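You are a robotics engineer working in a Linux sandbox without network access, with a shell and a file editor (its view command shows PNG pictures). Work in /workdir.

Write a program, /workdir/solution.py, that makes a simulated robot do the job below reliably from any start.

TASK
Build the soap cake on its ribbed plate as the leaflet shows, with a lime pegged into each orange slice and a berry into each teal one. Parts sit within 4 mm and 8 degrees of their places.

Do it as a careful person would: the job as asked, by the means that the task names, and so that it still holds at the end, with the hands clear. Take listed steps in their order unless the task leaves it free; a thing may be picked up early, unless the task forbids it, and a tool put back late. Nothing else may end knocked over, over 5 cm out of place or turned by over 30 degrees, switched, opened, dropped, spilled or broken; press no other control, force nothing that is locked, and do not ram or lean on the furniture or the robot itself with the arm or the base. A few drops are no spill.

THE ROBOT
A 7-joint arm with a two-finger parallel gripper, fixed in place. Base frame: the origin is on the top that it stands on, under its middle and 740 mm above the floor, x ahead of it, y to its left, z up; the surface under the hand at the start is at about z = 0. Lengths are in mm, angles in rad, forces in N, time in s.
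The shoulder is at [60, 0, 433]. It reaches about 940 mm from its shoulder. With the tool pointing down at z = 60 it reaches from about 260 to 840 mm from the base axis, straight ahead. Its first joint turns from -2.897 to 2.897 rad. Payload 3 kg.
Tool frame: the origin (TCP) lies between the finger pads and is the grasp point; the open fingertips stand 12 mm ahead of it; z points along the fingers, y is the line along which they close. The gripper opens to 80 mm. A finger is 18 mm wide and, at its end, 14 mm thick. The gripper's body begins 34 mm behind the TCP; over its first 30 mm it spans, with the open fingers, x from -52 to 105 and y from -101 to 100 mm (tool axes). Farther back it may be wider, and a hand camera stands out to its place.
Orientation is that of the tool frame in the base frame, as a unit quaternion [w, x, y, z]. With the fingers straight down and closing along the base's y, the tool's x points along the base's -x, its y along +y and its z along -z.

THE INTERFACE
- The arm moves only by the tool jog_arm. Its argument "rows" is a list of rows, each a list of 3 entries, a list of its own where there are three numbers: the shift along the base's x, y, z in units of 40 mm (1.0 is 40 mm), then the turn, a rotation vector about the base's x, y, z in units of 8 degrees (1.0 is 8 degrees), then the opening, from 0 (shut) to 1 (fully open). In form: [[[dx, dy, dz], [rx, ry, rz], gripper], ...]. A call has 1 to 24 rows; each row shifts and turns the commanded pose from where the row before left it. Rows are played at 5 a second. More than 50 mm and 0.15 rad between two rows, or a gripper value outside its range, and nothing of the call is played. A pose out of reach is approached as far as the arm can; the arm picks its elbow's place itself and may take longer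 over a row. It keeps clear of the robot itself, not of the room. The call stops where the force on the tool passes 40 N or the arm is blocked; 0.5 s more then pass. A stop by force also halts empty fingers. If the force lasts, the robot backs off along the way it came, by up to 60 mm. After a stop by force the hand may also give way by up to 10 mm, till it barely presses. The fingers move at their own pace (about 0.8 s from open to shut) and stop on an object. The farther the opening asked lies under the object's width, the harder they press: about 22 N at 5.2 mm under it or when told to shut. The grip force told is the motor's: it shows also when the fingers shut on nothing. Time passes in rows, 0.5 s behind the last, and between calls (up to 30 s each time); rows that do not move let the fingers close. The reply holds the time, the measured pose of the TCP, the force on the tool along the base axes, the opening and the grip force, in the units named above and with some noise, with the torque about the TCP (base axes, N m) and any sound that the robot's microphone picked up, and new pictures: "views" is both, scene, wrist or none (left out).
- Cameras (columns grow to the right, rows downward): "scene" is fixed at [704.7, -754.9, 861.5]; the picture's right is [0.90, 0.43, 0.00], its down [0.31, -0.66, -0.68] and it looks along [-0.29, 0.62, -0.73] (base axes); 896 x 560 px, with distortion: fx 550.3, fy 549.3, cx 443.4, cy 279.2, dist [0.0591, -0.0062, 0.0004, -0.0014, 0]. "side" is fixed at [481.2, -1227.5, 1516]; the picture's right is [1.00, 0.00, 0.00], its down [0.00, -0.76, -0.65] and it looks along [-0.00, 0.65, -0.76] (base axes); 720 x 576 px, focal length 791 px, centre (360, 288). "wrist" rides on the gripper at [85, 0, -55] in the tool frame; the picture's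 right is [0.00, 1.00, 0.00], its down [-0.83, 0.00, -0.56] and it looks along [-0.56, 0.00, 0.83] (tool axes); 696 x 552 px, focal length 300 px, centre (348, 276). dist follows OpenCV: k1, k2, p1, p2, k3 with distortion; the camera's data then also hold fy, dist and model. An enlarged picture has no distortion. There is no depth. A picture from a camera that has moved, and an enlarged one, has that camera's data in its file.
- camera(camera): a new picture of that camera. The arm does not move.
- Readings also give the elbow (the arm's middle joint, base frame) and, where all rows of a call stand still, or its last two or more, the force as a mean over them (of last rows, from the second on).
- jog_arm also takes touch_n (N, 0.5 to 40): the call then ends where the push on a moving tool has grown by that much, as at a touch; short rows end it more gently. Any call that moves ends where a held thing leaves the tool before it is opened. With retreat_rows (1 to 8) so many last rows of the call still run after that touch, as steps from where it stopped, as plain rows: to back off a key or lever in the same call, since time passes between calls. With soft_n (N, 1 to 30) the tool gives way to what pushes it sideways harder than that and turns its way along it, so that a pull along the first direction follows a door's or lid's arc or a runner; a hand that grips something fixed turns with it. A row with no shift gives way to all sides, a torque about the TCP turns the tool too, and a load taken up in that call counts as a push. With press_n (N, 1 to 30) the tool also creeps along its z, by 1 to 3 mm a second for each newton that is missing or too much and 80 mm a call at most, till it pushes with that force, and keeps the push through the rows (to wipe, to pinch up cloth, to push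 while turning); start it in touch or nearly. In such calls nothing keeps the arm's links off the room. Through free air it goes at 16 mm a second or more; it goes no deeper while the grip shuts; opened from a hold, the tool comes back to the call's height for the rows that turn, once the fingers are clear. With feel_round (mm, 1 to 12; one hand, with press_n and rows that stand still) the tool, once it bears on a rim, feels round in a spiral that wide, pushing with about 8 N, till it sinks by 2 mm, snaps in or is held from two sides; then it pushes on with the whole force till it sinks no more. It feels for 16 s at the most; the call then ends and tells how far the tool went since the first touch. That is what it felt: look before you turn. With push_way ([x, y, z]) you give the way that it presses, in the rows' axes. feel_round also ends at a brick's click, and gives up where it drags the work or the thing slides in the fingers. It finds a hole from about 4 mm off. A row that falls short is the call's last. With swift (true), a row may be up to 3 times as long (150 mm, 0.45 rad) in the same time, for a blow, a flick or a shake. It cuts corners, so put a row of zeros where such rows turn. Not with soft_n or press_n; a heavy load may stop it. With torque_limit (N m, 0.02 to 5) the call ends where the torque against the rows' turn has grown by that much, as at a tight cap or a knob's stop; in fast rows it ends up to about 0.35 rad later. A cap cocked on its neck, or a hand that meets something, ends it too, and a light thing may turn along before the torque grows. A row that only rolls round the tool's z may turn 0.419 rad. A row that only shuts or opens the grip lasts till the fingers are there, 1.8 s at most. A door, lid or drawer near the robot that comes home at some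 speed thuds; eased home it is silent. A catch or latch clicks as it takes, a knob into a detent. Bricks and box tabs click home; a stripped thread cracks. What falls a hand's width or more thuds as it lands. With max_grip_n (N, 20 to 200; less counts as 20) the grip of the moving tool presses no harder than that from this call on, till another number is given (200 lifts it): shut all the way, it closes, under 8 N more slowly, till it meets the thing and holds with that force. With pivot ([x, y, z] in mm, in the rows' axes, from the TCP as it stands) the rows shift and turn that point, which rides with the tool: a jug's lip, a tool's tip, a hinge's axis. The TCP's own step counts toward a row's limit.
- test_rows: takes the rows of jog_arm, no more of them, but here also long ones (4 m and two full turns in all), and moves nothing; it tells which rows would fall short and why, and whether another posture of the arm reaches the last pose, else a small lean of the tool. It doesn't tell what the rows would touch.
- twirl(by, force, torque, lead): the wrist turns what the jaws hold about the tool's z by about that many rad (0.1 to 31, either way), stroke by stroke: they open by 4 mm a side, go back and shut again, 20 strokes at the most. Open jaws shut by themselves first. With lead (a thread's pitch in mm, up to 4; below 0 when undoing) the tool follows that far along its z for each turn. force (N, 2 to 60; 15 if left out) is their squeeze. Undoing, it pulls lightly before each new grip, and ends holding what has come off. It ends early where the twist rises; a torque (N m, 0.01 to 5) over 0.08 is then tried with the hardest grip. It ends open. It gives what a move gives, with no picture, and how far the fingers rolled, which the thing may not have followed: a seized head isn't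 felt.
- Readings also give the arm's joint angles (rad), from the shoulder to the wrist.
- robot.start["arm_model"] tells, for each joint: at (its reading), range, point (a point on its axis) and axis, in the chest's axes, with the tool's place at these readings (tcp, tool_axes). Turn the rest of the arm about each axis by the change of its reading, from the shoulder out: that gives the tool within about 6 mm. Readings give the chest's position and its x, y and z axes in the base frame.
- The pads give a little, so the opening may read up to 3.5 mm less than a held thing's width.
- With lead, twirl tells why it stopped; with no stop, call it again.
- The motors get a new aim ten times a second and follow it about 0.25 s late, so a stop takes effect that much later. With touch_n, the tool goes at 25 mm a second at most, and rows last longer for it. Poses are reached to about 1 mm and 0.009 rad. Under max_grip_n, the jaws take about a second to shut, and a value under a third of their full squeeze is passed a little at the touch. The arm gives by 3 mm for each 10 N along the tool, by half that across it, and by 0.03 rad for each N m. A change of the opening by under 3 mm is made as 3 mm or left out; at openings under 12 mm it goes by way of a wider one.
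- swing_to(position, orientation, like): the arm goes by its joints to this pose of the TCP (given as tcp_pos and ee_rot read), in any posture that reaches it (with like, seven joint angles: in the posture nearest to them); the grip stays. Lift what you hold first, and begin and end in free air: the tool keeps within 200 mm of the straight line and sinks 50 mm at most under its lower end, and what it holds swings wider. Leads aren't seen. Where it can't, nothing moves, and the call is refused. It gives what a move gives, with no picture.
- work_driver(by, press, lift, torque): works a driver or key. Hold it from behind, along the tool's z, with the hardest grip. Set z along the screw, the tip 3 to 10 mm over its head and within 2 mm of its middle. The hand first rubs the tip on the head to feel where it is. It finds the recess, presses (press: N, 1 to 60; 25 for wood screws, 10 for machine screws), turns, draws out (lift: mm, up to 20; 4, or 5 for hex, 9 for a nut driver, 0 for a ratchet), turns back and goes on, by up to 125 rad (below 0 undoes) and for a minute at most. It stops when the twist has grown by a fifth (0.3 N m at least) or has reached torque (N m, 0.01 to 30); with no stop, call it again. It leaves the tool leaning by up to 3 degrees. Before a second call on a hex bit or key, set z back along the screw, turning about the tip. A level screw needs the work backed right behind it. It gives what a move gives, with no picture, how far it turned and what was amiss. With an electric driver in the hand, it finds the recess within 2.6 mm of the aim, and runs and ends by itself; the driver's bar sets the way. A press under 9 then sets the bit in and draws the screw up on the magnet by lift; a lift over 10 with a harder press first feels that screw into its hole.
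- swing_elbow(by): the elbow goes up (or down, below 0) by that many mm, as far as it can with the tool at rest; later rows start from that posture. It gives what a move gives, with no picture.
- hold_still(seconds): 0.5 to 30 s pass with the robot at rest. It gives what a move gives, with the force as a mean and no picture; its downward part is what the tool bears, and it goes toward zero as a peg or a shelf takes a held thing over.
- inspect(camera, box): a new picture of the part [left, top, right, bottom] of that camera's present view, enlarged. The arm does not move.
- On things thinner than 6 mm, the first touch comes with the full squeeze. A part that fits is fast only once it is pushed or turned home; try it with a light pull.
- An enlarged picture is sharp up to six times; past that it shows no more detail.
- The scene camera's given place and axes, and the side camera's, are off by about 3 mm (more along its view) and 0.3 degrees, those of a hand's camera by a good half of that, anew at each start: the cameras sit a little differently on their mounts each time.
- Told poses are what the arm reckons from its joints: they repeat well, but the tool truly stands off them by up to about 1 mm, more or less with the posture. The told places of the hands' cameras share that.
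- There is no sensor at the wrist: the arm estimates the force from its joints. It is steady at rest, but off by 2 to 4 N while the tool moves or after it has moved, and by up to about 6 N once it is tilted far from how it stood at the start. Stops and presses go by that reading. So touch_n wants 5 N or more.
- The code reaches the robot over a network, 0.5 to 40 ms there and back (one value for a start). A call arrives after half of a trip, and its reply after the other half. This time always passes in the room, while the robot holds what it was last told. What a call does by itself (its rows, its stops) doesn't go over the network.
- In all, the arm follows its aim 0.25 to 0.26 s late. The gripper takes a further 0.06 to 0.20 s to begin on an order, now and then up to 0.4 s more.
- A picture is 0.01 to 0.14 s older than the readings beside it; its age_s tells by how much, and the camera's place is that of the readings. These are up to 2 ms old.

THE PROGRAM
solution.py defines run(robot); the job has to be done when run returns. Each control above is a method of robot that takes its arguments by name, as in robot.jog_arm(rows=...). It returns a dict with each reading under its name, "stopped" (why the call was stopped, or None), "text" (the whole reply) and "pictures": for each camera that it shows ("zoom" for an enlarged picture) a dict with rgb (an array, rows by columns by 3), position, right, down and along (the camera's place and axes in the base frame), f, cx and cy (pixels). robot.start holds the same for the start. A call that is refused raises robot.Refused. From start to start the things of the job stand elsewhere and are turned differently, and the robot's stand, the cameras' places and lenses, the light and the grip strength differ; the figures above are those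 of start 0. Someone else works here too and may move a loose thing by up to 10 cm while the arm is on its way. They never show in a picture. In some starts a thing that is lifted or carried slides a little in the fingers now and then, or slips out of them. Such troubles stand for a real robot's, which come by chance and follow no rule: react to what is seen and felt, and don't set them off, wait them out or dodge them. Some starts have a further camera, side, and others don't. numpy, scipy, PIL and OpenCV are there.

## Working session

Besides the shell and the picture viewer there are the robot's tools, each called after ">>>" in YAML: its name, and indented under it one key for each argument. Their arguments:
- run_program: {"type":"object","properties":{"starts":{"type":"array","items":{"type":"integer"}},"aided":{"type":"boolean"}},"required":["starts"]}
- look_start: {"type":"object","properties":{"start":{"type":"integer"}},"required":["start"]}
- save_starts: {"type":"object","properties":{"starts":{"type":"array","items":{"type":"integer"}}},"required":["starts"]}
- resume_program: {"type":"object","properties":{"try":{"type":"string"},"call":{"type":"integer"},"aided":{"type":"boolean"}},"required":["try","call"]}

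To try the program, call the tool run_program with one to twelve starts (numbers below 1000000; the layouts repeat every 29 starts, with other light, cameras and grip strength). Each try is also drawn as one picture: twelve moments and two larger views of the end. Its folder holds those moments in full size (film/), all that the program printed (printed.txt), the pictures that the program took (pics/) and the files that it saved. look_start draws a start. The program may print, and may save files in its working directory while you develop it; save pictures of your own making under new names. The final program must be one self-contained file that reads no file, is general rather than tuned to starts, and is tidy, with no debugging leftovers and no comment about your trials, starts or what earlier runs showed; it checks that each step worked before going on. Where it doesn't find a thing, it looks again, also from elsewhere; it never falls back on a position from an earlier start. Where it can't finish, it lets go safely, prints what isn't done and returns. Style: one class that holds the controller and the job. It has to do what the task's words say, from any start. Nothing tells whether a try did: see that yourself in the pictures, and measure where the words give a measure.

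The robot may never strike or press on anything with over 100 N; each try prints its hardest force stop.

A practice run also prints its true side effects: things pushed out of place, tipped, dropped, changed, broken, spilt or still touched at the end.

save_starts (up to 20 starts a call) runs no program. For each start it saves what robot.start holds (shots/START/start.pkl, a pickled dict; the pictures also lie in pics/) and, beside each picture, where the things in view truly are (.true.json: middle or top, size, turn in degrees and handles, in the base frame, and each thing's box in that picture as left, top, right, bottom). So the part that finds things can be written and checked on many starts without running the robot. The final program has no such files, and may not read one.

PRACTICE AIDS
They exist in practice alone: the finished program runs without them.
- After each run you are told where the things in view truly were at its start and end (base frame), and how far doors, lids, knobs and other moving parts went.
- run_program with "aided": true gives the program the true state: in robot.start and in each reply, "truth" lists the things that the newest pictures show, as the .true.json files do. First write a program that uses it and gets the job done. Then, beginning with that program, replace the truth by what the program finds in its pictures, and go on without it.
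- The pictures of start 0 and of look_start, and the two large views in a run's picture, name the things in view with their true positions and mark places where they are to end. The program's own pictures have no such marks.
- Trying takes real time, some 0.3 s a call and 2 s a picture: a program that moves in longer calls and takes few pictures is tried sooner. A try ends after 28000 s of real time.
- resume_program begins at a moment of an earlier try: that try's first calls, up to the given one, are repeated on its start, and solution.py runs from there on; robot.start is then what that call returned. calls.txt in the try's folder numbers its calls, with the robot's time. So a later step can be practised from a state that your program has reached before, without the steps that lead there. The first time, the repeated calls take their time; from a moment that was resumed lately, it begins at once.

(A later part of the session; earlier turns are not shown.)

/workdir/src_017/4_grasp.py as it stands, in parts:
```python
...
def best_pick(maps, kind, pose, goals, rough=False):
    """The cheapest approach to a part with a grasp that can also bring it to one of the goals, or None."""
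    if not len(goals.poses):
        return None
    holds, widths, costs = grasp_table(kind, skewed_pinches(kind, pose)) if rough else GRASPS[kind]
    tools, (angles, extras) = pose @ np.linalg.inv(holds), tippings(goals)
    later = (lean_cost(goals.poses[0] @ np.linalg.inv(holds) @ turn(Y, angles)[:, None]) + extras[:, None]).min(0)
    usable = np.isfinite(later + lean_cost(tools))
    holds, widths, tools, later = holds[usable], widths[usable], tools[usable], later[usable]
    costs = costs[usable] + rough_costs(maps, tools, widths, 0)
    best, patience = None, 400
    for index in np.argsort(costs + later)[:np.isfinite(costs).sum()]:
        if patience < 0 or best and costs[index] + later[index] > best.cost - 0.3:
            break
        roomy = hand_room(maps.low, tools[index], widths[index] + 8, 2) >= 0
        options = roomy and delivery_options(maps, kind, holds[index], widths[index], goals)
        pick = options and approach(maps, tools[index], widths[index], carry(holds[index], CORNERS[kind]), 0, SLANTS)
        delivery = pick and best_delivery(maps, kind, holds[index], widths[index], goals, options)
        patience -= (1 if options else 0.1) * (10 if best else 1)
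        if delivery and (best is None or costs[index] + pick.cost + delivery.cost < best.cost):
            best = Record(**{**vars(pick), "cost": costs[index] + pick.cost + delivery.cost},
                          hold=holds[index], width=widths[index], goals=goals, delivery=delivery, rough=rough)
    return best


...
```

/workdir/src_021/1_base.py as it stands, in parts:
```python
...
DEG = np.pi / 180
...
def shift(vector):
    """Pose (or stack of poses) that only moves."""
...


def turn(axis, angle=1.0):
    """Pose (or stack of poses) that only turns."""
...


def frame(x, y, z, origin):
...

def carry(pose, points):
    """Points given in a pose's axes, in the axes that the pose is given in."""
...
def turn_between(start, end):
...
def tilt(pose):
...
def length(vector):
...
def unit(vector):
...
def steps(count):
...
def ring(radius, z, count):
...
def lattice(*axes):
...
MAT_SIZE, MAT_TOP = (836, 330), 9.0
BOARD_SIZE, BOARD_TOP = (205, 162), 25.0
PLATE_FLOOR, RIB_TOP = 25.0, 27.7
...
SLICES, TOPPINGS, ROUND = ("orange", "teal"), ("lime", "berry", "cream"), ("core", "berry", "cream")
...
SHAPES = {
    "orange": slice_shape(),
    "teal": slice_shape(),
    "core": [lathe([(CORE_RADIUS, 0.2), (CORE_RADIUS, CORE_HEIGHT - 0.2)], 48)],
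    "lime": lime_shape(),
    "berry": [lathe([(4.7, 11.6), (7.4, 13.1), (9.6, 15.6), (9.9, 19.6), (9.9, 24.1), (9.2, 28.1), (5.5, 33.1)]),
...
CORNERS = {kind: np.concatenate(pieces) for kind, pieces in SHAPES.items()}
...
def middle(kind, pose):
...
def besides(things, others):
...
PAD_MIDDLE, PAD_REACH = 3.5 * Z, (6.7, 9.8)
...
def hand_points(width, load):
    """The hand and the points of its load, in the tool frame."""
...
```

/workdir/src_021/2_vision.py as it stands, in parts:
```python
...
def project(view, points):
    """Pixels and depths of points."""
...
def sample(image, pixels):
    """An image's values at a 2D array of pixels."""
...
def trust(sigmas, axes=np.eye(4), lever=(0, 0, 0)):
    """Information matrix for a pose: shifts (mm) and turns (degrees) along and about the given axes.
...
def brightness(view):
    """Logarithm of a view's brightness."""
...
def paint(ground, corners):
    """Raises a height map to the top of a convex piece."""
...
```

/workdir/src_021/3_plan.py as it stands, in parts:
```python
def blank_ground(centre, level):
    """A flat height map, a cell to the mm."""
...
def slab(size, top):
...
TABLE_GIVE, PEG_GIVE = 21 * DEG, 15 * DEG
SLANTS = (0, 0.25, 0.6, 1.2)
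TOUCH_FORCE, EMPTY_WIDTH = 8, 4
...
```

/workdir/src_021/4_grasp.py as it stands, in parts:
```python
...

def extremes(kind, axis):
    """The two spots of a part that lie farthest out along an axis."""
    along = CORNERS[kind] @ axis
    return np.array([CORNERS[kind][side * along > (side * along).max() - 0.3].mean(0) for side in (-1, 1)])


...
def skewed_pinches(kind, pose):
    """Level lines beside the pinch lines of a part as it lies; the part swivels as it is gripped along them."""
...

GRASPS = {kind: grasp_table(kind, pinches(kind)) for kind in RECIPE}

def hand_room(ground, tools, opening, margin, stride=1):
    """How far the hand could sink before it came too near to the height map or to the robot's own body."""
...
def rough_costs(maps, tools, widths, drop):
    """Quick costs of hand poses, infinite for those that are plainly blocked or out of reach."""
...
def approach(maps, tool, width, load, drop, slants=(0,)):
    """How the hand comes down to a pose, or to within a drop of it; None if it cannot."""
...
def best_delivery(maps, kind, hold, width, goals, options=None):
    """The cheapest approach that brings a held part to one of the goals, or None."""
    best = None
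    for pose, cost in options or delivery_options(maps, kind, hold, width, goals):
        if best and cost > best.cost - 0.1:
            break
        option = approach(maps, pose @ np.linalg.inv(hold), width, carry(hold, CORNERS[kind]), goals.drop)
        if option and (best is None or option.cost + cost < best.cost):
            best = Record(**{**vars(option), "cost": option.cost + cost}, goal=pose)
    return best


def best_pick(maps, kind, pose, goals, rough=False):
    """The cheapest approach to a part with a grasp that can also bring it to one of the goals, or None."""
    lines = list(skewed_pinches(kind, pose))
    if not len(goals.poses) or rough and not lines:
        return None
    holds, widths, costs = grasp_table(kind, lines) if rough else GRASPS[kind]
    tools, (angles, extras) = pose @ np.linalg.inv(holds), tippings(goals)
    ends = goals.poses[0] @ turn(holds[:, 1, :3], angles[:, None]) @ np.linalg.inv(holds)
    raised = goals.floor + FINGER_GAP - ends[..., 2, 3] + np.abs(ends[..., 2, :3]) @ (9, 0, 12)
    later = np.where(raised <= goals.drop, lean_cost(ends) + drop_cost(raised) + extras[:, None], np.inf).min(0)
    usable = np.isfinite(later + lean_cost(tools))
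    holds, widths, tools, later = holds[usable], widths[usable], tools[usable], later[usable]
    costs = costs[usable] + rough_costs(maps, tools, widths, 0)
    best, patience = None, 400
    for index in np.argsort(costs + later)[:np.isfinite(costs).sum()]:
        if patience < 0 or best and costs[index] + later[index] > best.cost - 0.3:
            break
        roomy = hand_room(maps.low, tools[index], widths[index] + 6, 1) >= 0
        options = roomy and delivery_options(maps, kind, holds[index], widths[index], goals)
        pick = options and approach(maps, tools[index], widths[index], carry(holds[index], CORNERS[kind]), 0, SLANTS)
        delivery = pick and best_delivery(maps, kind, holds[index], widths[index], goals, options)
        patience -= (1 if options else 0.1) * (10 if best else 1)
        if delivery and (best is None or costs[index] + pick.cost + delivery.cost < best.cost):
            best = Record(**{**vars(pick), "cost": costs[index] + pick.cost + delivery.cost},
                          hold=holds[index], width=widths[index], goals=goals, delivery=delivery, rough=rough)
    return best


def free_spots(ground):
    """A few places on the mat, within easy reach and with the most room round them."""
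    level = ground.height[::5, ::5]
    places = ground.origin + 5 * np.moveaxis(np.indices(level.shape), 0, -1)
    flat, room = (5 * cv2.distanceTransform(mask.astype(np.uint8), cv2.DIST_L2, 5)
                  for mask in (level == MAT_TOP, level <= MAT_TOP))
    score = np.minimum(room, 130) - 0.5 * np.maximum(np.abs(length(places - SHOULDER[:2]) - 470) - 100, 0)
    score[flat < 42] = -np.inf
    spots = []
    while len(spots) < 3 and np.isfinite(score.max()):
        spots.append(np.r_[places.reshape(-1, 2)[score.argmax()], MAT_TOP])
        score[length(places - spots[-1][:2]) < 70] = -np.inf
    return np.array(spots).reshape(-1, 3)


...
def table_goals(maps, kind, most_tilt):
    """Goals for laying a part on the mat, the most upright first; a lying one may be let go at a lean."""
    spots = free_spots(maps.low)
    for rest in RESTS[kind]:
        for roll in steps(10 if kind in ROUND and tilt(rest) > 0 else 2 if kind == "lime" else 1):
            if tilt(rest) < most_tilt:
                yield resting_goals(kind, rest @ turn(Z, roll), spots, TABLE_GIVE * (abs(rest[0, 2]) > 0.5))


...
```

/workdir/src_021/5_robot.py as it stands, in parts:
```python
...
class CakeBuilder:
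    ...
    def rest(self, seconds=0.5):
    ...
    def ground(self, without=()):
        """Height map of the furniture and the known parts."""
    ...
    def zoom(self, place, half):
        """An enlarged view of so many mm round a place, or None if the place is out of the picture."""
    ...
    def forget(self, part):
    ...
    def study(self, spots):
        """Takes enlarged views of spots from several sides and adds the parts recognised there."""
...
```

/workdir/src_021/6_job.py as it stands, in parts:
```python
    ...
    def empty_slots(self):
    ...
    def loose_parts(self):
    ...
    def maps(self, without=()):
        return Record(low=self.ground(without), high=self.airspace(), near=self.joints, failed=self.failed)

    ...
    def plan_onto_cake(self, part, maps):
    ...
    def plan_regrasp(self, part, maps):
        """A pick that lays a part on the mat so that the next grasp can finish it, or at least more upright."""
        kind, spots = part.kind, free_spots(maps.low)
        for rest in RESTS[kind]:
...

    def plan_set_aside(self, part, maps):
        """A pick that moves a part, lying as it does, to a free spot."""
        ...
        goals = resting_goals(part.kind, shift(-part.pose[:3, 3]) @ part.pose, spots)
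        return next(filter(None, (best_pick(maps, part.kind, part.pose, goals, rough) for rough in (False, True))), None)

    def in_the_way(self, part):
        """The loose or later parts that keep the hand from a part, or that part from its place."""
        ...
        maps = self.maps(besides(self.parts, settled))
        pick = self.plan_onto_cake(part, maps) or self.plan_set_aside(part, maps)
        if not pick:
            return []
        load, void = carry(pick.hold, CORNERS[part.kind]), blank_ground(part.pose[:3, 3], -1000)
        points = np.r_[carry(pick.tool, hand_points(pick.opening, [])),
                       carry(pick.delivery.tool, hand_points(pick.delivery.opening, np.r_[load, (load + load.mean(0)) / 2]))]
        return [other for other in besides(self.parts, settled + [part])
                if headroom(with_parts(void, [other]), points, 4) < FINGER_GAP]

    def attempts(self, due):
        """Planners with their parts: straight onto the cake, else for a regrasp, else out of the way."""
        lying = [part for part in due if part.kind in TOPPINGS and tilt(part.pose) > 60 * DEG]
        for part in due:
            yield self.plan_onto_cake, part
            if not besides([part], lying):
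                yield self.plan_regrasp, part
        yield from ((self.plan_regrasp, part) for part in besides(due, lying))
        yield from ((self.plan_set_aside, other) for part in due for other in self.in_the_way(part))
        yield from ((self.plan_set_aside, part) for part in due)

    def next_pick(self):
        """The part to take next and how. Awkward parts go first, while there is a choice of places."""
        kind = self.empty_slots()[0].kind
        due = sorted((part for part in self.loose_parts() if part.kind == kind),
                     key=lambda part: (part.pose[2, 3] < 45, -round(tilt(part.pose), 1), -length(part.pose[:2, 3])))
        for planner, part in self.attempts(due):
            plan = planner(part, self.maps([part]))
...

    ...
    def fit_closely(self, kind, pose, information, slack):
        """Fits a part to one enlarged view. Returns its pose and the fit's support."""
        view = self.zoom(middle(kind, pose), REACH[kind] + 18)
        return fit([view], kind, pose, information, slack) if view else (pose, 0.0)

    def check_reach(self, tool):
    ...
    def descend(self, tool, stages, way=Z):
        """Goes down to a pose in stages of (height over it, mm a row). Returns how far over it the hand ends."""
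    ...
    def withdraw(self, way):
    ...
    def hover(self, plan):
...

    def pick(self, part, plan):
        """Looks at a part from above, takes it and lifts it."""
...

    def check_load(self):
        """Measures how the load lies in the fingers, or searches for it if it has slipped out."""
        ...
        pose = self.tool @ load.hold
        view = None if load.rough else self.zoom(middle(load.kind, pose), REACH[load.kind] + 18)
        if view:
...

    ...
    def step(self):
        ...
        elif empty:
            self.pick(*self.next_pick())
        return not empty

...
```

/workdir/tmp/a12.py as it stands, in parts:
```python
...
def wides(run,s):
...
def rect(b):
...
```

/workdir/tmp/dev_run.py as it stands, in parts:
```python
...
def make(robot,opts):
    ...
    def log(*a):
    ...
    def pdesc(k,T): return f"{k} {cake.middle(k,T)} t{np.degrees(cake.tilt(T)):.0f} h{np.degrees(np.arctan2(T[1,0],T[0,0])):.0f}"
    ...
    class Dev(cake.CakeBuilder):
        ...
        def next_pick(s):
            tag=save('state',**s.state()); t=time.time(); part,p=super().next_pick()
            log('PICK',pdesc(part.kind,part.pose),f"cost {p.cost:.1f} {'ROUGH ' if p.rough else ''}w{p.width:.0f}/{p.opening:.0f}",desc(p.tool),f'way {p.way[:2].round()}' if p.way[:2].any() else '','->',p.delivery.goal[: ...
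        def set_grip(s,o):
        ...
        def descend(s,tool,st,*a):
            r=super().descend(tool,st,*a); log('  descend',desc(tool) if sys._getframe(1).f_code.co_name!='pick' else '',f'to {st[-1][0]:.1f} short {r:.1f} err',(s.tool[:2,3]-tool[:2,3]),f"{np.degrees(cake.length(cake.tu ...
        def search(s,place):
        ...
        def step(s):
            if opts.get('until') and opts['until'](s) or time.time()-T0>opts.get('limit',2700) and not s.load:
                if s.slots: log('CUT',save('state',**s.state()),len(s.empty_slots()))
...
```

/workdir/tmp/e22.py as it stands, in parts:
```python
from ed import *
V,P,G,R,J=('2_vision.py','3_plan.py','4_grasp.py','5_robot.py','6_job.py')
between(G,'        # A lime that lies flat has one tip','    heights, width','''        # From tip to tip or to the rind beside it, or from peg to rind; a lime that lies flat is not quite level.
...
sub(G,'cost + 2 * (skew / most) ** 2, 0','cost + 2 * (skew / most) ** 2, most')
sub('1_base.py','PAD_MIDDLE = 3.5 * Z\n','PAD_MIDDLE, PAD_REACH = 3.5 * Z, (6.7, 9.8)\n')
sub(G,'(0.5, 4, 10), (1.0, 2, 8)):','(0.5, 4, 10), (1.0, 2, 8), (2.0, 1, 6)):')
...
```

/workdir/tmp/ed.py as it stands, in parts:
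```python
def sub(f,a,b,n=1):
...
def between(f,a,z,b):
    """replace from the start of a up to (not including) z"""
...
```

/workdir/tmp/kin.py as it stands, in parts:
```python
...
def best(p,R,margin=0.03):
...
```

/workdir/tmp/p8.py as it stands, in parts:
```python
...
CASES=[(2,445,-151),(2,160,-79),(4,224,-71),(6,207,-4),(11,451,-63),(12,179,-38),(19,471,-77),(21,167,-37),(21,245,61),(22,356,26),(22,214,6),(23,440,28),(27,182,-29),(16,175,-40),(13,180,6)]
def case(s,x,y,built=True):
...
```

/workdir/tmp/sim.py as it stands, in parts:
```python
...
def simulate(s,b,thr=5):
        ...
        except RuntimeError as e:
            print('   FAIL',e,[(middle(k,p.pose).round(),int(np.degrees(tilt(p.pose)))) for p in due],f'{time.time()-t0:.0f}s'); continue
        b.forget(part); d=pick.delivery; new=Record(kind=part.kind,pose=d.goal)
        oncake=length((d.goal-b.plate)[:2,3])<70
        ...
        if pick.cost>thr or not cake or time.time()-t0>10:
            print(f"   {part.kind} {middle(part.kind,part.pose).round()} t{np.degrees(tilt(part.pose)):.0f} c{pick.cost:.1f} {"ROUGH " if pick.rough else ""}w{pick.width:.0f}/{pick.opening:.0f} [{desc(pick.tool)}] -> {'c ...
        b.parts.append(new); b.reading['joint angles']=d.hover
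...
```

View /workdir/tmp/m0.png

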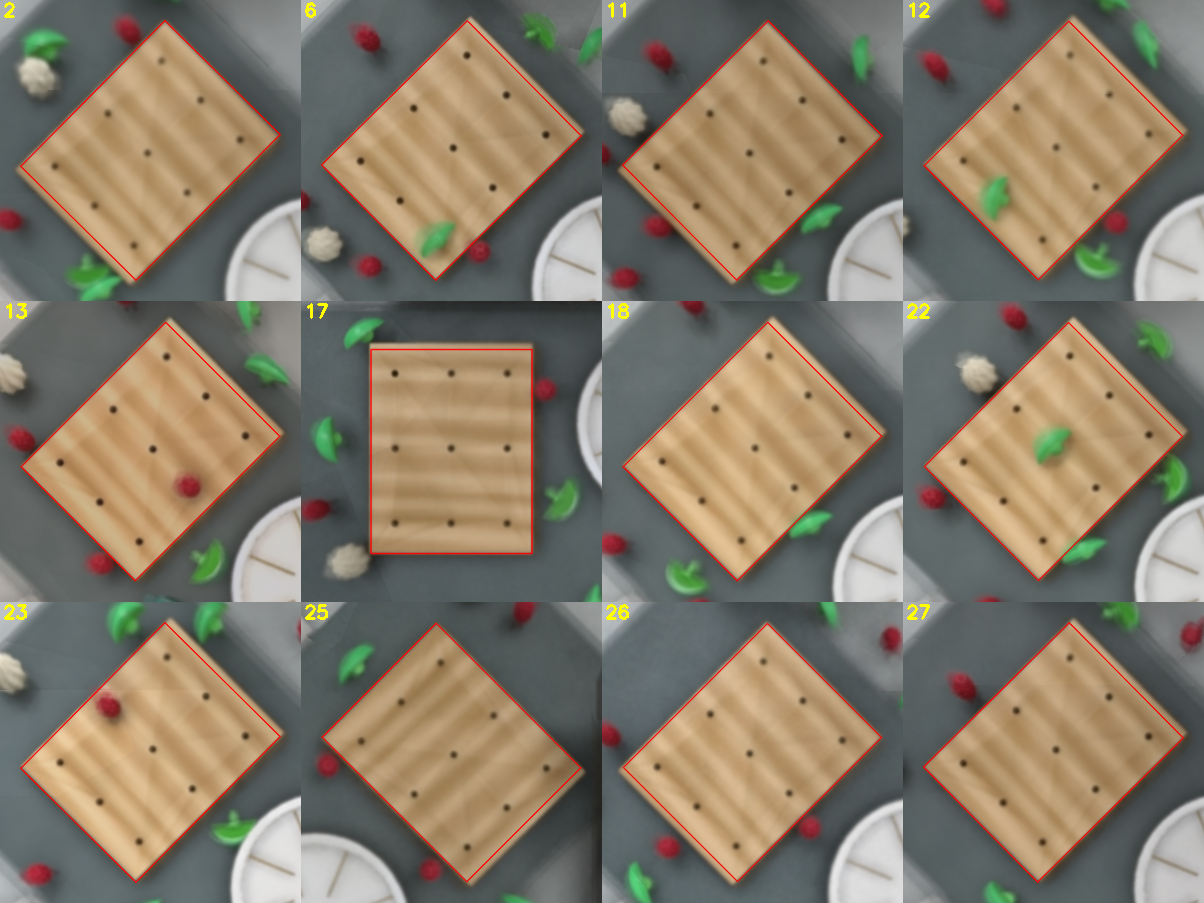

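```bash
cd /workdir/tmp && cat > a13.py <<'E'
from a12 import *
for s in (2,6,11,12,13,17,18,23,25,27):
    b,V=wides('022',s); R=rect(b); e=[R[1]-R[0],R[2]-R[1]]; x=unit(max(e,key=length)); F=frame(x,np.cross(Z,x),Z,R.mean(0))
    out=[]
    for z in (24,25):
        F[2,3]=z
        # hole pattern centre
        H=[]
        for hx in (-75,0,75):
            for hy in (-56,0,56):
                g=lattice(np.arange(-10,10.1,.5)+hx,np.arange(-10,10.1,.5)+hy,[0]); c=[]
                for v in V:
                    px=project(v,carry(F,g))[0].reshape(41,41,2); im=cv2.GaussianBlur(sample(brightness(v),px).astype(np.float32),(0,0),3); c.append(g[im.argmin()][:2] if np.median(im)-im.min()>.3 else [np.nan]*2)
                H.append(c)
        H=np.array(H); out.append(np.nanmedian(np.nanstd(H,1)))
    H=np.nanmedian(H,1); c=np.nanmedian(H-lattice((-75,0,75),(-56,0,56)),0); H=H.reshape(3,3,2)
    ed=[]
    for ax,half,oth in ((0,105,60),(1,81,80)):
        for side in (1,-1):
            t=np.arange(half-12,half+12,.25); g=lattice(t*side,np.arange(-oth,oth,2.),[0]); g=g[:,[1,0,2]] if ax else g; g[:,:2]+=c; r=[]
            for v in V:
                pr=np.median(sample(v.image[...,0].astype(np.float32),project(v,carry(F,g))[0].reshape(len(t),-1,2)),1); r.append(t[np.diff(pr).argmin()])
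            ed.append(np.round(np.median(r),1))
    print(s,'centre',c.round(1),'pitch',np.nanmean(np.diff(H[...,0],axis=0)).round(1),np.nanmean(np.diff(H[...,1],axis=1)).round(1),'edges',np.array(ed),'zscatter',np.round(out,2), 'in mat',carry(np.linalg.inv(b.mat),carry(F,[*c,0])).round(1),'plate',carry(np.linalg.inv(b.mat),b.plate[:3,3]).round(1))
E
python a13.py 2>&1 | grep -v Warn
```

```text
  var = nanvar(a, axis=axis, dtype=dtype, out=out, ddof=ddof,
  H=np.nanmedian(H,1); c=np.nanmedian(H-lattice((-75,0,75),(-56,0,56)),0); H=H.reshape(3,3,2)
2 centre [-3.2 -0.2] pitch 74.8 55.8 edges [103.9 106.   81.8  80.5] zscatter [0.65 0.82] in mat [-220.1   31.9   25. ] plate [ 0. 57.  0.]
6 centre [3.  0.5] pitch 75.2 56.8 edges [104.8 104.9  81.1  80.9] zscatter [0.54 0.69] in mat [-220.8   31.5   25. ] plate [ 0.2 57.2  0. ]
11 centre [-3.5 -0.2] pitch 75.0 55.8 edges [104.2 105.5  81.   80.1] zscatter [0.65 0.9 ] in mat [-220.7   32.1   25. ] plate [-0.7 56.6  0. ]
12 centre [4.2 0. ] pitch 75.0 55.9 edges [104.1 105.5  82.1  81. ] zscatter [0.65 0.9 ] in mat [-220.1   32.    25. ] plate [ 0.5 57.   0. ]
13 centre [ 3.8 -0.5] pitch 75.1 56.0 edges [103.8 105.   81.9  80.8] zscatter [0.41 0.61] in mat [-219.4   32.1   25. ] plate [ 1.2 56.6  0. ]
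17 centre [-3.  0.] pitch 74.8 56.0 edges [104.9 104.9  80.9  81.6] zscatter [0.63 0.83] in mat [-220.8   31.1   25. ] plate [-0.3 57.6  0. ]
18 centre [4.2 0.2] pitch 75.0 55.9 edges [104.9 104.8  81.2  80.6] zscatter [0.79 0.96] in mat [-221.    31.6   25. ] plate [-0.7 57.   0. ]
23 centre [4.2 0.2] pitch 74.9 55.5 edges [103.8 104.9  81.1  80.5] zscatter [0.56 0.74] in mat [-220.6   32.3   25. ] plate [-0.3 57.4  0. ]
25 centre [3.5 0. ] pitch 74.6 55.8 edges [104.9 103.8  81.6  80.8] zscatter [0.65 0.81] in mat [220.7 -30.9  25. ] plate [ -0.2 -56.6   0. ]
27 centre [ 4.  -0.2] pitch 75.1 55.8 edges [105.1 105.1  81.   80.5] zscatter [0.65 0.87] in mat [-220.9   31.6   25. ] plate [-0.9 57.4  0. ]
```

```bash
cd /workdir/tmp && cat ed.py && python - <<'E'
from ed import *
sub('1_base.py','BOARD_SIZE, BOARD_TOP = (205, 162), 25.0','BOARD_SIZE, BOARD_TOP = (210, 162), 25.0')
s=open('../src/4_grasp.py').read()
a=s.index('def extremes'); z=s.index('GRASPS = ')
new='''def farthest(points, axis):
    """The spot of a shape that lies farthest out along an axis."""
    along = points @ axis
    return points[along > along.max() - 0.3].mean(0)


def pinch(centre, axis, width, cost):
    """A way to pinch a part: the two spots that the pads touch, the line along which they close, and a cost."""
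    axis = unit(np.array(axis))
    return centre + np.outer((-0.5, 0.5), width * axis), axis, cost


def lime_pinches():
    """By the faces, from tip to tip, or from the peg's end to the rind; a lime that lies flat is not quite level."""
    body, _, peg = SHAPES["lime"]
    lines = [pinch((0, 0, 29.5), X, 12.9, 0), pinch((0, 9, 28), X, 12.4, 1.5), pinch((0, -9, 28), X, 12.4, 1.5)]
    for axis in unit(lattice((0, 0.07, -0.07), [1], (0, 0.2, -0.2, 0.4, -0.4))):
        lines.append((np.array([farthest(body, -axis), farthest(body, axis)]), axis, 1 + 6 * abs(axis[1] * axis[2])))
    for axis in unit(lattice((0, 0.1, -0.1), (0, 0.27, -0.27, 0.58, -0.58, 1, -1), [1])):
        lines.append((np.array([farthest(peg, -axis), farthest(body, axis)]), axis, 1 + 3 * axis[1] ** 2))
    return lines


def pinches(kind):
    if kind == "lime":
        return lime_pinches()
    if kind in SLICES:
        lines = [((0, 0), X, 52.7, 0), ((20.7, 0), Y, 59, 1),
                 ((10.3, 4.3), (0.382, 0.924, 0), 54.5, 0.6), ((10.3, -4.3), (0.382, -0.924, 0), 54.5, 0.6)]
        levels = ((24.5, 0), (31, 0.2), (34.5, 0.5), (12, 0.6))
        return [pinch((*place, z), axis, width, cost + extra) for place, axis, width, cost in lines
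                for z, extra in levels] + [pinch((4, 0, 20), Z, 39.6, 0.3)]
    heights, width = {"core": ((51.7, 29), 54.3), "berry": ((22.5,), 19.8), "cream": ((19,), 32)}[kind]
    lines = [pinch((0, 0, z), axis, width, 0) for z in heights for axis in ring(1, 0, 20)[:10]]
    return lines + [pinch((0, 0, 16.5), Z, 33, 1.5)] * (kind == "berry")


def grasp_table(kind, lines):
    """Grasps along lines, from every side and with various spots of the pads: the part's poses in the tool frame,
    the widths and the costs."""
    spots = lattice((-5, -2.5, 0, 2.5, 5), [0], (0, 3.5, 6, 8 if kind == "lime" else 9))
    spots = spots[(spots[:, 2] > 7) | (spots[:, 0] % 5 == 0)]
    turns = turn(Y, steps(144 if kind == "lime" else 48))[:, None] @ shift(-spots)
    holds, widths, costs = [], [], []
    for ends, axis, cost in lines:
        along = unit(np.cross(np.cross(axis, X if abs(axis[2]) > 0.7 else -Z), axis))
        tools = frame(np.cross(axis, along), axis, along, ends.mean(0)) @ turns
        options = np.linalg.inv([tools, tools @ turn(Z, np.pi)]).reshape(-1, 4, 4)
        options = options[(np.abs(carry(options, ends)[..., ::2]) < PAD_REACH).all((1, 2))]
        holds.append(options)
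        widths.append(np.full(len(options), (ends[1] - ends[0]) @ axis))
        costs.append(cost + (length(carry(options, ends.mean(0)) - PAD_MIDDLE) / 7) ** 2)
    holds, widths, costs = map(np.concatenate, (holds, widths, costs))
    clear_of_body = (holds[:, 2, :3] @ CORNERS[kind].T).min(1) + holds[:, 2, 3] > -28
    return holds[clear_of_body], widths[clear_of_body], costs[clear_of_body]


'''
open('../src/4_grasp.py','w').write(s[:a]+new+s[z:])
sub('4_grasp.py','def best_pick(maps, kind, pose, goals, rough=False):','def best_pick(maps, kind, pose, goals):')
sub('4_grasp.py','''    lines = list(skewed_pinches(kind, pose))
    if not len(goals.poses) or rough and not lines:
        return None
    holds, widths, costs = grasp_table(kind, lines) if rough else GRASPS[kind]
''','''    if not len(goals.poses):
        return None
    holds, widths, costs = GRASPS[kind]
''')
sub('4_grasp.py',', delivery=delivery, rough=rough)',', delivery=delivery)')
sub('4_grasp.py','''def free_spots(ground):
    """A few places on the mat, within easy reach and with the most room round them."""
    level = ground.height[::5, ::5]
    places = ground.origin +''','''def best_swivel(maps, pose, angle):
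    """The cheapest approach from which a closing finger sweeps one end of a standing lime round by an angle, or None."""
    angle += np.sign(angle) * SWIVEL_PLAY
    width = 46 * abs(np.sin(angle)) + 4
    lines = [(np.array([(-width / 2, end * np.cos(angle), z), (width / 2, end, z)]), X, z / 8)
             for end in (19, -19) for z in (17, 20.5)]
    holds, _, costs = grasp_table("lime", lines)
    tools = pose @ turn(Z, angle) @ np.linalg.inv(holds)
    costs = costs + rough_costs(maps, tools, width, 0)
    for index in np.argsort(costs)[:min(np.isfinite(costs).sum(), 300)]:
        hold = np.linalg.inv(tools[index]) @ pose
        swivel = approach(maps, tools[index], width, carry(hold, CORNERS["lime"]), 0, SLANTS)
        if swivel and hand_room(maps.low, tools[index], SWIVEL_GAP, 1) >= 0:
            return Record(**vars(swivel), hold=hold, delivery=None)
    return None


def free_spots(maps):
    """A few places on the mat, within easy reach, away from the cake and with the most room round them."""
    level = maps.low.height[::5, ::5]
    places = maps.low.origin +''')
sub('4_grasp.py','    score[flat < 42] = -np.inf','    score[(flat < 42) | (length(places - maps.plate[:2, 3]) < CAKE_SHADOW + 15)] = -np.inf')
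sub('4_grasp.py','spots = free_spots(maps.low)','spots = free_spots(maps)')
sub('3_plan.py','SLANTS = ','''# The cake keeps the hand from what lies this near to its middle.
CAKE_SHADOW = 170
# To swivel a lime the fingers close to a gap, in which it keeps some play.
SWIVEL_GAP, SWIVEL_PLAY = 14.5, 13 * DEG
SLANTS = ''')
f='6_job.py'
sub(f,'near=self.joints, failed=self.failed)','near=self.joints, failed=self.failed,\n                      plate=self.plate)')
sub(f,'part.kind, free_spots(maps.low)','part.kind, free_spots(maps)')
sub(f,'spots = free_spots(maps.low)','spots = free_spots(maps)')
sub(f,'''        return next(filter(None, (best_pick(maps, part.kind, part.pose, goals, rough) for rough in (False, True))), None)
''','''        return best_pick(maps, part.kind, part.pose, goals)

    def plan_swivel(self, part, maps):
        """A sweep of the fingers that turns a standing lime on its peg to where it is easiest to take."""
        if part.kind != "lime" or tilt(part.pose) > 10 * DEG:
            return None
        options = []
        for angle in np.array([18, -18, 30, -30, 42, -42, 54, -54]) * DEG:
            swivel = best_swivel(maps, part.pose, angle)
            sequel = swivel and self.plan_set_aside(Record(kind=part.kind, pose=part.pose @ turn(Z, angle)), maps)
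            if sequel:
                options.append((sequel.cost + 0.3 * swivel.cost, swivel))
        return min(options, key=lambda option: option[0])[1] if options else None
''')
sub(f,'''        pick = self.plan_onto_cake(part, maps) or self.plan_set_aside(part, maps)
        if not pick:
            return []
        load, void = carry(pick.hold, CORNERS[part.kind]), blank_ground(part.pose[:3, 3], -1000)
        points = np.r_[carry(pick.tool, hand_points(pick.opening, [])),
                       carry(pick.delivery.tool, hand_points(pick.delivery.opening, np.r_[load, (load + load.mean(0)) / 2]))]
''','''        pick = self.plan_onto_cake(part, maps) or self.plan_set_aside(part, maps) or self.plan_swivel(part, maps)
        if not pick:
            return []
        load, void = carry(pick.hold, CORNERS[part.kind]), blank_ground(part.pose[:3, 3], -1000)
        points = np.concatenate([carry(end.tool, hand_points(end.opening, np.r_[load, (load + load.mean(0)) / 2]))
                                 for end in (pick, pick.delivery) if end])
''')
between(f,'    def attempts(self, due):','    def next_pick','''    def attempts(self, due):
        """Planners with their parts: straight onto the cake, else for a regrasp, else to make room."""
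        lying = [part for part in self.loose_parts() if part.kind in TOPPINGS and tilt(part.pose) > 60 * DEG]
        for part in lying:
            if len(self.empty_slots()) > 15 and length((part.pose - self.plate)[:2, 3]) < CAKE_SHADOW:
                yield self.plan_set_aside, part
                yield from ((self.plan_set_aside, other) for other in self.in_the_way(part))
        for part in due:
            yield self.plan_onto_cake, part
            if not besides([part], lying):
                yield self.plan_regrasp, part
        yield from ((self.plan_regrasp, part) for part in besides(due, lying))
        yield from ((self.plan_set_aside, part) for part in due if length((part.pose - self.plate)[:2, 3]) > 900)
        yield from ((self.plan_set_aside, other) for part in due for other in self.in_the_way(part))
        yield from ((planner, part) for planner in (self.plan_set_aside, self.plan_swivel) for part in due)

''')
sub(f,'''        yield from ((self.plan_set_aside, part) for part in due if length((part.pose - self.plate)[:2, 3]) > 900)
''','')
between(f,'    def pick(self, part, plan):','    def check_load','''    def reach_for(self, part, plan):
        """Looks at a part from above and brings the open fingers down round it. Returns the pose they were sent to."""
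        self.set_grip(plan.opening)
        self.hover(plan)
        self.rest()
        pose, support = self.fit_closely(part.kind, part.pose, trust([5, 5, 0.3, 0.3, 0.3, 10]), 6.0)
        if support < 0.4:
            self.forget(part)
            self.search(part.pose[:3, 3])
            raise RuntimeError(f"a {part.kind} part is not where it was")
        moved, part.pose = length(middle(part.kind, pose) - middle(part.kind, part.pose)), pose
        tool = pose @ np.linalg.inv(plan.hold)
        if moved > 3 or length(turn_between(tool, plan.tool)) > 8 * DEG and part.kind not in ROUND:
            raise RuntimeError(f"a {part.kind} part has shifted")
        self.check_reach(tool)
        self.forget(part)
        if self.descend(tool, ((35, 5), (6, 3), (0, 1.5)), plan.way) > 2.5:
            self.give_up(part, plan)

    def give_up(self, part, plan):
        self.failed.append(plan.tool)
        self.set_grip(plan.opening)
        self.withdraw(plan.way)
        self.search(part.pose[:3, 3])
        raise RuntimeError(f"the fingers missed a {part.kind} part")

    def swivel(self, part, plan):
        """Turns a standing lime by closing the fingers part of the way, and looks how it stands then."""
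        self.reach_for(part, plan)
        for opening in np.linspace(plan.opening, SWIVEL_GAP, int((plan.opening - SWIVEL_GAP) / 4)):
            self.set_grip(opening)
        self.set_grip(plan.opening)
        self.withdraw(plan.way)
        self.study([Record(kind=part.kind, place=middle(part.kind, part.pose), views=[])])

    def pick(self, part, plan):
        """Takes a part and lifts it."""
        self.reach_for(part, plan)
        self.set_grip(0)
        width = self.reading["width"]
        if abs(width + 1.5 - plan.width) > 4:
            self.give_up(part, plan)
        hold = np.linalg.inv(self.tool) @ part.pose
        hold[1, 3] = plan.hold[1, 3]
        self.load = Record(kind=part.kind, hold=hold, width=plan.width, gauge=width, tries=0,
                           goals=[Record(**{**vars(plan.goals), "drop": plan.goals.drop + 1.5})])
        self.withdraw(plan.way)
        self.check_load()

''')
sub(f,' round it. Returns the pose they were sent to."""',' round it."""')
sub(f,'view = None if load.rough else self.zoom(','view = self.zoom(')
sub(f,'''            self.pick(*self.next_pick())
''','''            part, plan = self.next_pick()
            (self.pick if plan.delivery else self.swivel)(part, plan)
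''')
E
sh build.sh
python - <<'E'
import re
s=open('/workdir/tmp/sim.py').read()
s=s.replace('''    return best
def desc''','''    h=best.furniture.height; old=np.abs(h-BOARD_TOP)<.2; h[old]=MAT_TOP; sg=np.sign(carry(np.linalg.inv(best.mat),best.plate[:3,3])[1]); paint(best.furniture,carry(best.mat@shift([-220.5*sg,31.7*sg,0]),slab((162,210),BOARD_TOP)))
    return best
def desc''')
s=s.replace('''        b.forget(part); d=pick.delivery;''','''        if not pick.delivery:
            y=pick.tool[:3,1]; x=part.pose[:3,0]; a=(np.arctan2(np.cross(x,y)[2],x@y)+np.pi/2)%np.pi-np.pi/2; a-=np.sign(a)*SWIVEL_PLAY
            print(f"   SWIVEL {middle(part.kind,part.pose).round()} by {np.degrees(a):.0f} open {pick.opening:.0f} [{desc(pick.tool)}] {time.time()-t0:.0f}s"); part.pose=part.pose@turn(Z,a); idle+=1; continue
        b.forget(part); d=pick.delivery;''')
s=s.replace('''{"ROUGH " if pick.rough else ""}''','')
s=s.replace("f'{time.time()-t0:.0f}s'); continue\n        if not pick","f'{time.time()-t0:.0f}s'); continue\n        if not pick")
open('/workdir/tmp/sim.py','w').write(s)
s=open('/workdir/tmp/dev_run.py').read()
s=s.replace('''            log('PICK',pdesc''','''            if not p.delivery: log('PICK SWIVEL',pdesc(part.kind,part.pose),f'open {p.opening:.0f}',desc(p.tool),f'az {np.degrees(np.arctan2(p.tool[1,1],p.tool[0,1])):.0f} cost {p.cost:.1f} {time.time()-t:.0f}s',tag,'call',CALLS[0]); return part,p
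            log('PICK',pdesc''').replace("""{'ROUGH ' if p.rough else ''}""",'').replace("!='pick' else","!='reach_for' else")
s=s.replace("if opts.get('until') and","if sum('no grasp' in x for x in SET[-3:])==3 or opts.get('until') and")
open('/workdir/tmp/dev_run.py','w').write(s)
E
(timeout 560 python sim.py 2 12 21 16 27 13 > s1.txt 2>&1 & timeout 560 python sim.py 4 6 11 19 22 23 > s2.txt 2>&1; wait); cat s1.txt s2.txt | cut -c1-150
```

```text
def sub(f,a,b,n=1):
    p='/workdir/src/'+f; s=open(p).read()
    assert s.count(a)>=1,(f,a[:60]); assert n==0 or s.count(a)==n,(f,s.count(a),a[:60])
    open(p,'w').write(s.replace(a,b))
def between(f,a,z,b):
    """replace from the start of a up to (not including) z"""
    p='/workdir/src/'+f; s=open(p).read(); i=s.index(a); j=s.index(z,i+1) if z else len(s)
    open(p,'w').write(s[:i]+b+s[j:])
   core [840 328  35] t15 c3.3 w54/80 [lean 38 cam 38 sl 4] -> [ 325 -309] t15 [lean 38 cam 38 sl 4] up 0.0 1s
   orange [884 211  29] t0 c6.7 w54/80 [lean 38 cam 38] -> cake t0 [lean 38 cam 38] up 0.0 0s
   teal [776 402  24] t16 c5.5 w53/79 [lean 31 cam -30 sl -6] -> cake t0 [lean 45 cam -45] up 0.0 1s
   lime [ 445 -152   17] t93 c2.4 w32/42 [lean 1 cam 0 sl -1] -> [570 270] t94 [lean 2 cam 0 sl -1] up 0.1 11s
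   lime [570 286  17] t94 c6.4 w46/72 [lean 12 cam -11] -> cake t5 [lean 78 cam 77] up 3.6 1s
   FAIL no grasp for any lime part [(array([161., -79.,  26.]), 0)] 8s
   missing lime
   cream [ 250 -200   23] t124 c2.1 w32/58 [lean 42 cam 42] -> [559 297] t48 [lean 35 cam -34] up 0.0 2s
2 moves 23 left 0 42 s
   orange [662 225  29] t0 c0.0 w53/79 [lean 0 cam 0] -> [625 341] t0 [lean 0 cam 0] up 0.0 2s
   berry [403 -26  25] t0 c0.2 w20/34 [lean 0 cam 0] -> [ 315 -299] t0 [lean 0 cam 0] up 0.0 2s
   lime [438 -50  17] t93 c1.8 w32/42 [lean 3 cam -0 sl -3] -> [560 296] t93 [lean 3 cam -0 sl -3] up 0.3 1s
   teal [805 361  25] t15 c4.2 w54/80 [lean 31 cam 30 sl 2] -> [655 101] t0 [lean 45 cam 45] up 0.0 6s
   lime [565 281  17] t94 c6.1 w46/72 [lean 12 cam -11] -> cake t5 [lean 78 cam 78] up 3.6 1s
   FAIL no grasp for any lime part [(array([179., -38.,  25.]), 0)] 7s
   missing lime
   berry [ 173 -158   19] t90 c3.1 w33/59 [lean 30 cam 30] -> [582 274] t90 [lean 30 cam 30] up 0.0 3s
12 moves 25 left 0 39 s
   berry [404  -5  27] t179 c0.5 w20/30 [lean 1 cam 1] -> [ 434 -195] t179 [lean 1 cam 1] up 0.0 0s
   orange [840 332  25] t20 c6.0 w54/80 [lean 40 cam 36 sl 14] -> cake t0 [lean 53 cam 53] up 0.0 0s
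   lime [ 471 -131   15] t100 c1.8 w46/60 [lean 5 cam 5] -> [580 296] t94 [lean 11 cam 11] up 0.0 10s
   lime [569 285  17] t94 c6.1 w46/72 [lean 12 cam -11] -> cake t5 [lean 78 cam 77] up 3.6 1s
   lime [245  61   9] t85 c4.0 w32/58 [lean 27 cam 27 sl 1] -> [558 274] t94 [lean 47 cam 47 sl -3] up 0.9 11s
   lime [569 285  17] t94 c6.3 w46/72 [lean 12 cam -11] -> cake t5 [lean 78 cam 77] up 3.6 1s
   lime [ 505 -144   25] t0 c4.4 w46/54 [lean 23 cam 23] -> cake t0 [lean 22 cam 23] up 5.2 2s
   FAIL no grasp for any lime part [(array([167., -37.,  17.]), 0)] 6s
   missing lime
   berry [ 434 -195   26] t180 c4.7 w20/34 [lean 15 cam -15] -> [557 297] t111 [lean 54 cam 54] up 1.2 2s
21 moves 26 left 0 46 s
   FAIL no grasp for any lime part [(array([195., -40.,  25.]), 0)] 9s
   missing lime
16 moves 19 left 0 24 s
   teal [812 349  27] t14 c6.4 w54/80 [lean 24 cam 24 sl -1] -> [571 286] t0 [lean 38 cam 38] up 0.0 7s
   lime [ 478 -138   25] t0 c1.9 w46/72 [lean 0 cam -0] -> cake t0 [lean 0 cam 0] up 2.7 6s
   FAIL no grasp for any lime part [(array([182., -30.,  14.]), 123)] 6s
   missing lime
   FAIL no grasp for any berry part [(array([200.,  45.,   9.]), 89)] 1s
   missing berry
27 moves 22 left 0 41 s
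   lime [438 -37  16] t95 c3.5 w46/52 [lean 0 cam 0] -> [624 152] t95 [lean 0 cam 0] up 0.0 1s
   lime [640 156  17] t94 c6.2 w46/72 [lean 12 cam -11] -> cake t5 [lean 78 cam 78] up 3.6 1s
   SWIVEL [180.   6.  16.] by 18 open 34 [lean 48 cam 48 sl -0] 10s
13 moves 21 left 0 23 s
   lime [224 -71  15] t97 c4.8 w31/57 [lean 31 cam 31 sl 1] -> [ 361 -290] t94 [lean 38 cam 37 sl -2] up 0.0 10s
   lime [ 361 -274   17] t94 c6.1 w46/72 [lean 12 cam -11] -> cake t5 [lean 78 cam 77] up 3.6 1s
4 moves 20 left 0 27 s
   teal [558 -63  29] t0 c0.6 w54/80 [lean 0 cam -0] -> [560 276] t0 [lean 0 cam 0] up 0.0 5s
   lime [207  -4  14] t126 c6.8 w31/45 [lean 36 cam 31 sl -15] -> [570 302] t99 [lean 58 cam 58 sl -2] up 0.0 4s
   lime [570 286  17] t94 c6.2 w46/72 [lean 12 cam -11] -> cake t5 [lean 78 cam 77] up 3.6 1s
6 moves 21 left 0 33 s
   lime [451 -63  16] t98 c3.0 w32/42 [lean 4 cam 1 sl 4] -> [ 327 -292] t98 [lean 4 cam 1 sl 4] up 0.0 1s
   lime [ 326 -308   17] t94 c6.2 w46/72 [lean 12 cam -11] -> cake t5 [lean 78 cam 77] up 3.6 1s
11 moves 20 left 0 17 s
   lime [471 -77  17] t93 c3.9 w32/38 [lean 0 cam 0] -> [586 325] t93 [lean 0 cam 0] up 0.0 1s
   lime [600 317  17] t94 c6.2 w46/72 [lean 12 cam -11] -> cake t5 [lean 78 cam 77] up 3.6 1s
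19 moves 20 left 0 16 s
   lime [357  25  17] t94 c4.2 w31/39 [lean 3 cam 2 sl -2] -> [ 310 -307] t94 [lean 3 cam 2 sl -2] up 0.0 1s
   orange [881 241  30] t0 c6.1 w54/80 [lean 30 cam 30] -> cake t0 [lean 30 cam 30] up 0.0 0s
   teal [732 440  26] t21 c5.7 w53/79 [lean 19 cam 18 sl 8] -> cake t0 [lean 38 cam 38] up 0.0 1s
   lime [216   5  14] t123 c6.6 w31/45 [lean 32 cam 28 sl -15] -> [571 303] t94 [lean 58 cam 57 sl -2] up 1.5 10s
   lime [571 287  17] t94 c6.1 w46/72 [lean 12 cam -11] -> cake t5 [lean 78 cam 77] up 3.6 1s
   lime [ 326 -308   17] t94 c6.3 w46/72 [lean 12 cam -11] -> cake t5 [lean 78 cam 77] up 3.6 1s
22 moves 22 left 0 28 s
   lime [439  27  17] t95 c2.8 w32/42 [lean 2 cam 1 sl 1] -> [563 302] t95 [lean 2 cam 1 sl 1] up 0.0 1s
   core [855 318  38] t0 c3.6 w54/80 [lean 38 cam 38] -> [ 361 -273] t0 [lean 38 cam 38] up 0.0 1s
   orange [812 398  29] t0 c6.7 w54/80 [lean 37 cam 37] -> cake t0 [lean 38 cam 38] up 0.0 0s
   teal [823 166  29] t0 c7.1 w59/80 [lean 30 cam 30] -> cake t0 [lean 30 cam 30] up 7.6 1s
   lime [576 292  17] t94 c1.2 w32/58 [lean 2 cam 1 sl -2] -> [ 372 -262] t94 [lean 2 cam 1 sl -2] up 0.0 10s
   lime [ 361 -273   17] t94 c6.2 w46/72 [lean 12 cam -11] -> cake t5 [lean 78 cam 77] up 3.6 1s
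23 moves 22 left 0 26 s
```

```bash
cd /workdir/tmp && cat > p11.py <<'E'
from p9 import *
for ci in map(int,sys.argv[1:]):
    s,x,y=CASES[ci]; b,part=case(s,x,y); maps=b.maps(b.loose_parts()); P=part.pose; ax=(np.degrees(np.arctan2(P[1,1],P[0,1]))+90)%180-90
    print('==',s,middle('lime',P),'axis',ax.round())
    out=[]
    for a in range(-60,70,10):
        p=b.plan_set_aside(Record(kind='lime',pose=P@turn(Z,(a-ax)*DEG)),maps); out.append(f'{a}:'+(f'{p.cost:.1f}/{180-np.degrees(tilt(p.tool)):.0f}' if p else '-'))
    print('  pick',' '.join(out)); out=[]
    for a in (-66,-54,-42,-30,-18,-5,5,18,30,42,54,66):
        p=best_swivel(maps,P,a*DEG); out.append(f'{a}:'+(f'{p.cost:.1f}/{180-np.degrees(tilt(p.tool)):.0f}' if p else '-'))
    print('  swiv',' '.join(out))
E
(timeout 560 python p11.py 1 5 > s1.txt 2>&1 & timeout 560 python p11.py 7 13 14 > s2.txt 2>&1; wait); cat s1.txt s2.txt
```

```text
== 2 [160.65 -78.99  25.56] axis 60.0
  pick -60:- -50:- -40:6.8/50 -30:4.9/45 -20:4.5/50 -10:3.7/50 0:3.6/50 10:3.6/47 20:5.1/48 30:- 40:- 50:- 60:-
  swiv -66:- -54:- -42:0.4/42 -30:0.4/42 -18:- -5:- 5:- 18:- 30:- 42:- 54:- 66:-
== 12 [178.81 -37.86  25.01] axis 72.0
  pick -60:- -50:- -40:- -30:3.4/52 -20:3.1/50 -10:3.2/52 0:3.2/52 10:3.2/53 20:3.5/53 30:5.1/53 40:- 50:- 60:-
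  swiv -66:- -54:- -42:- -30:- -18:- -5:- 5:- 18:- 30:- 42:- 54:- 66:-
== 21 [166.95 -36.92  17.34] axis -12.0
  pick -60:- -50:- -40:- -30:- -20:- -10:- 0:- 10:- 20:- 30:- 40:- 50:- 60:-
  swiv -66:- -54:- -42:- -30:- -18:- -5:- 5:- 18:- 30:- 42:- 54:- 66:-
== 16 [194.7  -40.13  25.41] axis 70.0
  pick -60:- -50:- -40:3.4/50 -30:2.2/45 -20:2.1/45 -10:2.1/45 0:2.2/45 10:2.2/45 20:2.1/42 30:2.0/42 40:- 50:- 60:-
  swiv -66:- -54:- -42:- -30:- -18:- -5:- 5:- 18:- 30:- 42:- 54:- 66:-
== 13 [179.71   6.2   16.11] axis -5.0
  pick -60:- -50:- -40:- -30:- -20:- -10:- 0:- 10:5.1/58 20:3.7/58 30:4.4/53 40:- 50:- 60:-
  swiv -66:- -54:- -42:- -30:- -18:- -5:- 5:- 18:2.3/48 30:- 42:- 54:- 66:-
```

```bash
cd /workdir/tmp && cat dev_probe2.py an_probe2.py | cut -c1-220; grep -h "test_rows" ../runs/0{17,22}_start*/log.txt | cut -c1-330 | head -5
```

```text
import sys,pickle,time
sys.path.insert(0,'/workdir/tmp')
import numpy as np
from cake import *
def run(robot):
    b=CakeBuilder(robot); S=b.tool
    rng=np.random.default_rng(int(abs(hash(robot.start['pictures']['wrist']['rgb'].tobytes()))%2**31)); out=[]; t0=time.time()
    while time.time()-t0<420:
        n=300
        p=np.c_[rng.uniform(150,300,n),rng.uniform(-220,260,n),rng.uniform(15,130,n)]
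        T=shift(p)@turn(Z,rng.uniform(-np.pi,np.pi,n))@turn(Y,np.pi+rng.uniform(-1.1,1.1,n))
        P=carry(T,hand_points(60,[]))
        col=(column_distance(P)+np.where(P[...,2]<98,999,0)).min(1); slab=length(P-np.clip(P,*STAND_BOXES[0].T)).min(1)
        ok=(P[...,2].min(1)>0)&(slab>4)&(col>70)&((col<125)|(slab<18))
        for t in T[ok&((col<125)|(rng.random(n)<.3))][:6]:
            o=postures(t)
            o=o[np.abs(o[:,4])<1.6] if len(o) else o
            if not len(o): continue
            r=robot.test_rows(rows=[[((t-S)[:3,3]/40).tolist(),(turn_between(S,t)/(8*DEG)).tolist(),60/80]])
            out.append(dict(T=t,text=r['text']))
    pickle.dump(out,open('probe.pkl','wb')); print(len(out))
import sys,pickle,re,collections; sys.path.insert(0,'/workdir/tmp')
from st import *
D=sum([pickle.load(open(f'/workdir/runs/016_start{s}/probe.pkl','rb')) for s in (12,21,2)],[])
def verdict(t):
    if 'would fall short' not in t: return 'ok'
    if 'another posture' in t: return 'other'
    return 'body' if "meet the robot" in t else 'no'
T=np.array([d['T'] for d in D]); V=np.array([verdict(d['text']) for d in D]); good=(V=='ok')|(V=='other')
PIECES=[finger_points(60)]+[skin(b,5) for b in BODY_BOXES]
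NAMES=['finger','body1','body2','rear','camera','strut','link7']
def dists():
    sl=[];co=[];cz=[]
    for p in PIECES:
        P=carry(T,p); sl.append(length(P-np.clip(P,*STAND_BOXES[0].T)).min(1)); c=column_distance(P)+np.where(P[...,2]<98,999,0); co.append(c.min(1)); cz.append(P[np.arange(len(P)),c.argmin(1)])
    return np.array(sl).T,np.array(co).T,np.array(cz).transpose(1,0,2)
if __name__=='__main__':
    print(collections.Counter(V)); print(collections.Counter(re.sub(r'[-\d.]+','N',d['text'])[:130] for d in D).most_common(6))
    sl,co,cz=dists(); pickle.dump((sl,co,cz),open('/workdir/tmp/probe2.pkl','wb'))
    for k,n in enumerate(NAMES):
        m=(sl.argmin(1)==k)&(co.min(1)>112)
        print(n,'slab',[f"{a}:{(good&m&(sl[:,k]>=a)&(sl[:,k]<a+2)).sum()}/{(m&(sl[:,k]>=a)&(sl[:,k]<a+2)).sum()}" for a in range(4,18,2)])
    for k,n in enumerate(NAMES):
        for z0,z1 in((98,130),(130,170),(170,230),(230,400)):
            m=(co.argmin(1)==k)&(sl.min(1)>12)&(cz[:,k,2]>=z0)&(cz[:,k,2]<z1)
            if m.sum()>20: print(n,z0,[f"{a}:{(good&m&(co[:,k]>=a)&(co[:,k]<a+5)).sum()}/{(m&(co[:,k]>=a)&(co[:,k]<a+5)).sum()}" for a in range(70,125,5)])
```

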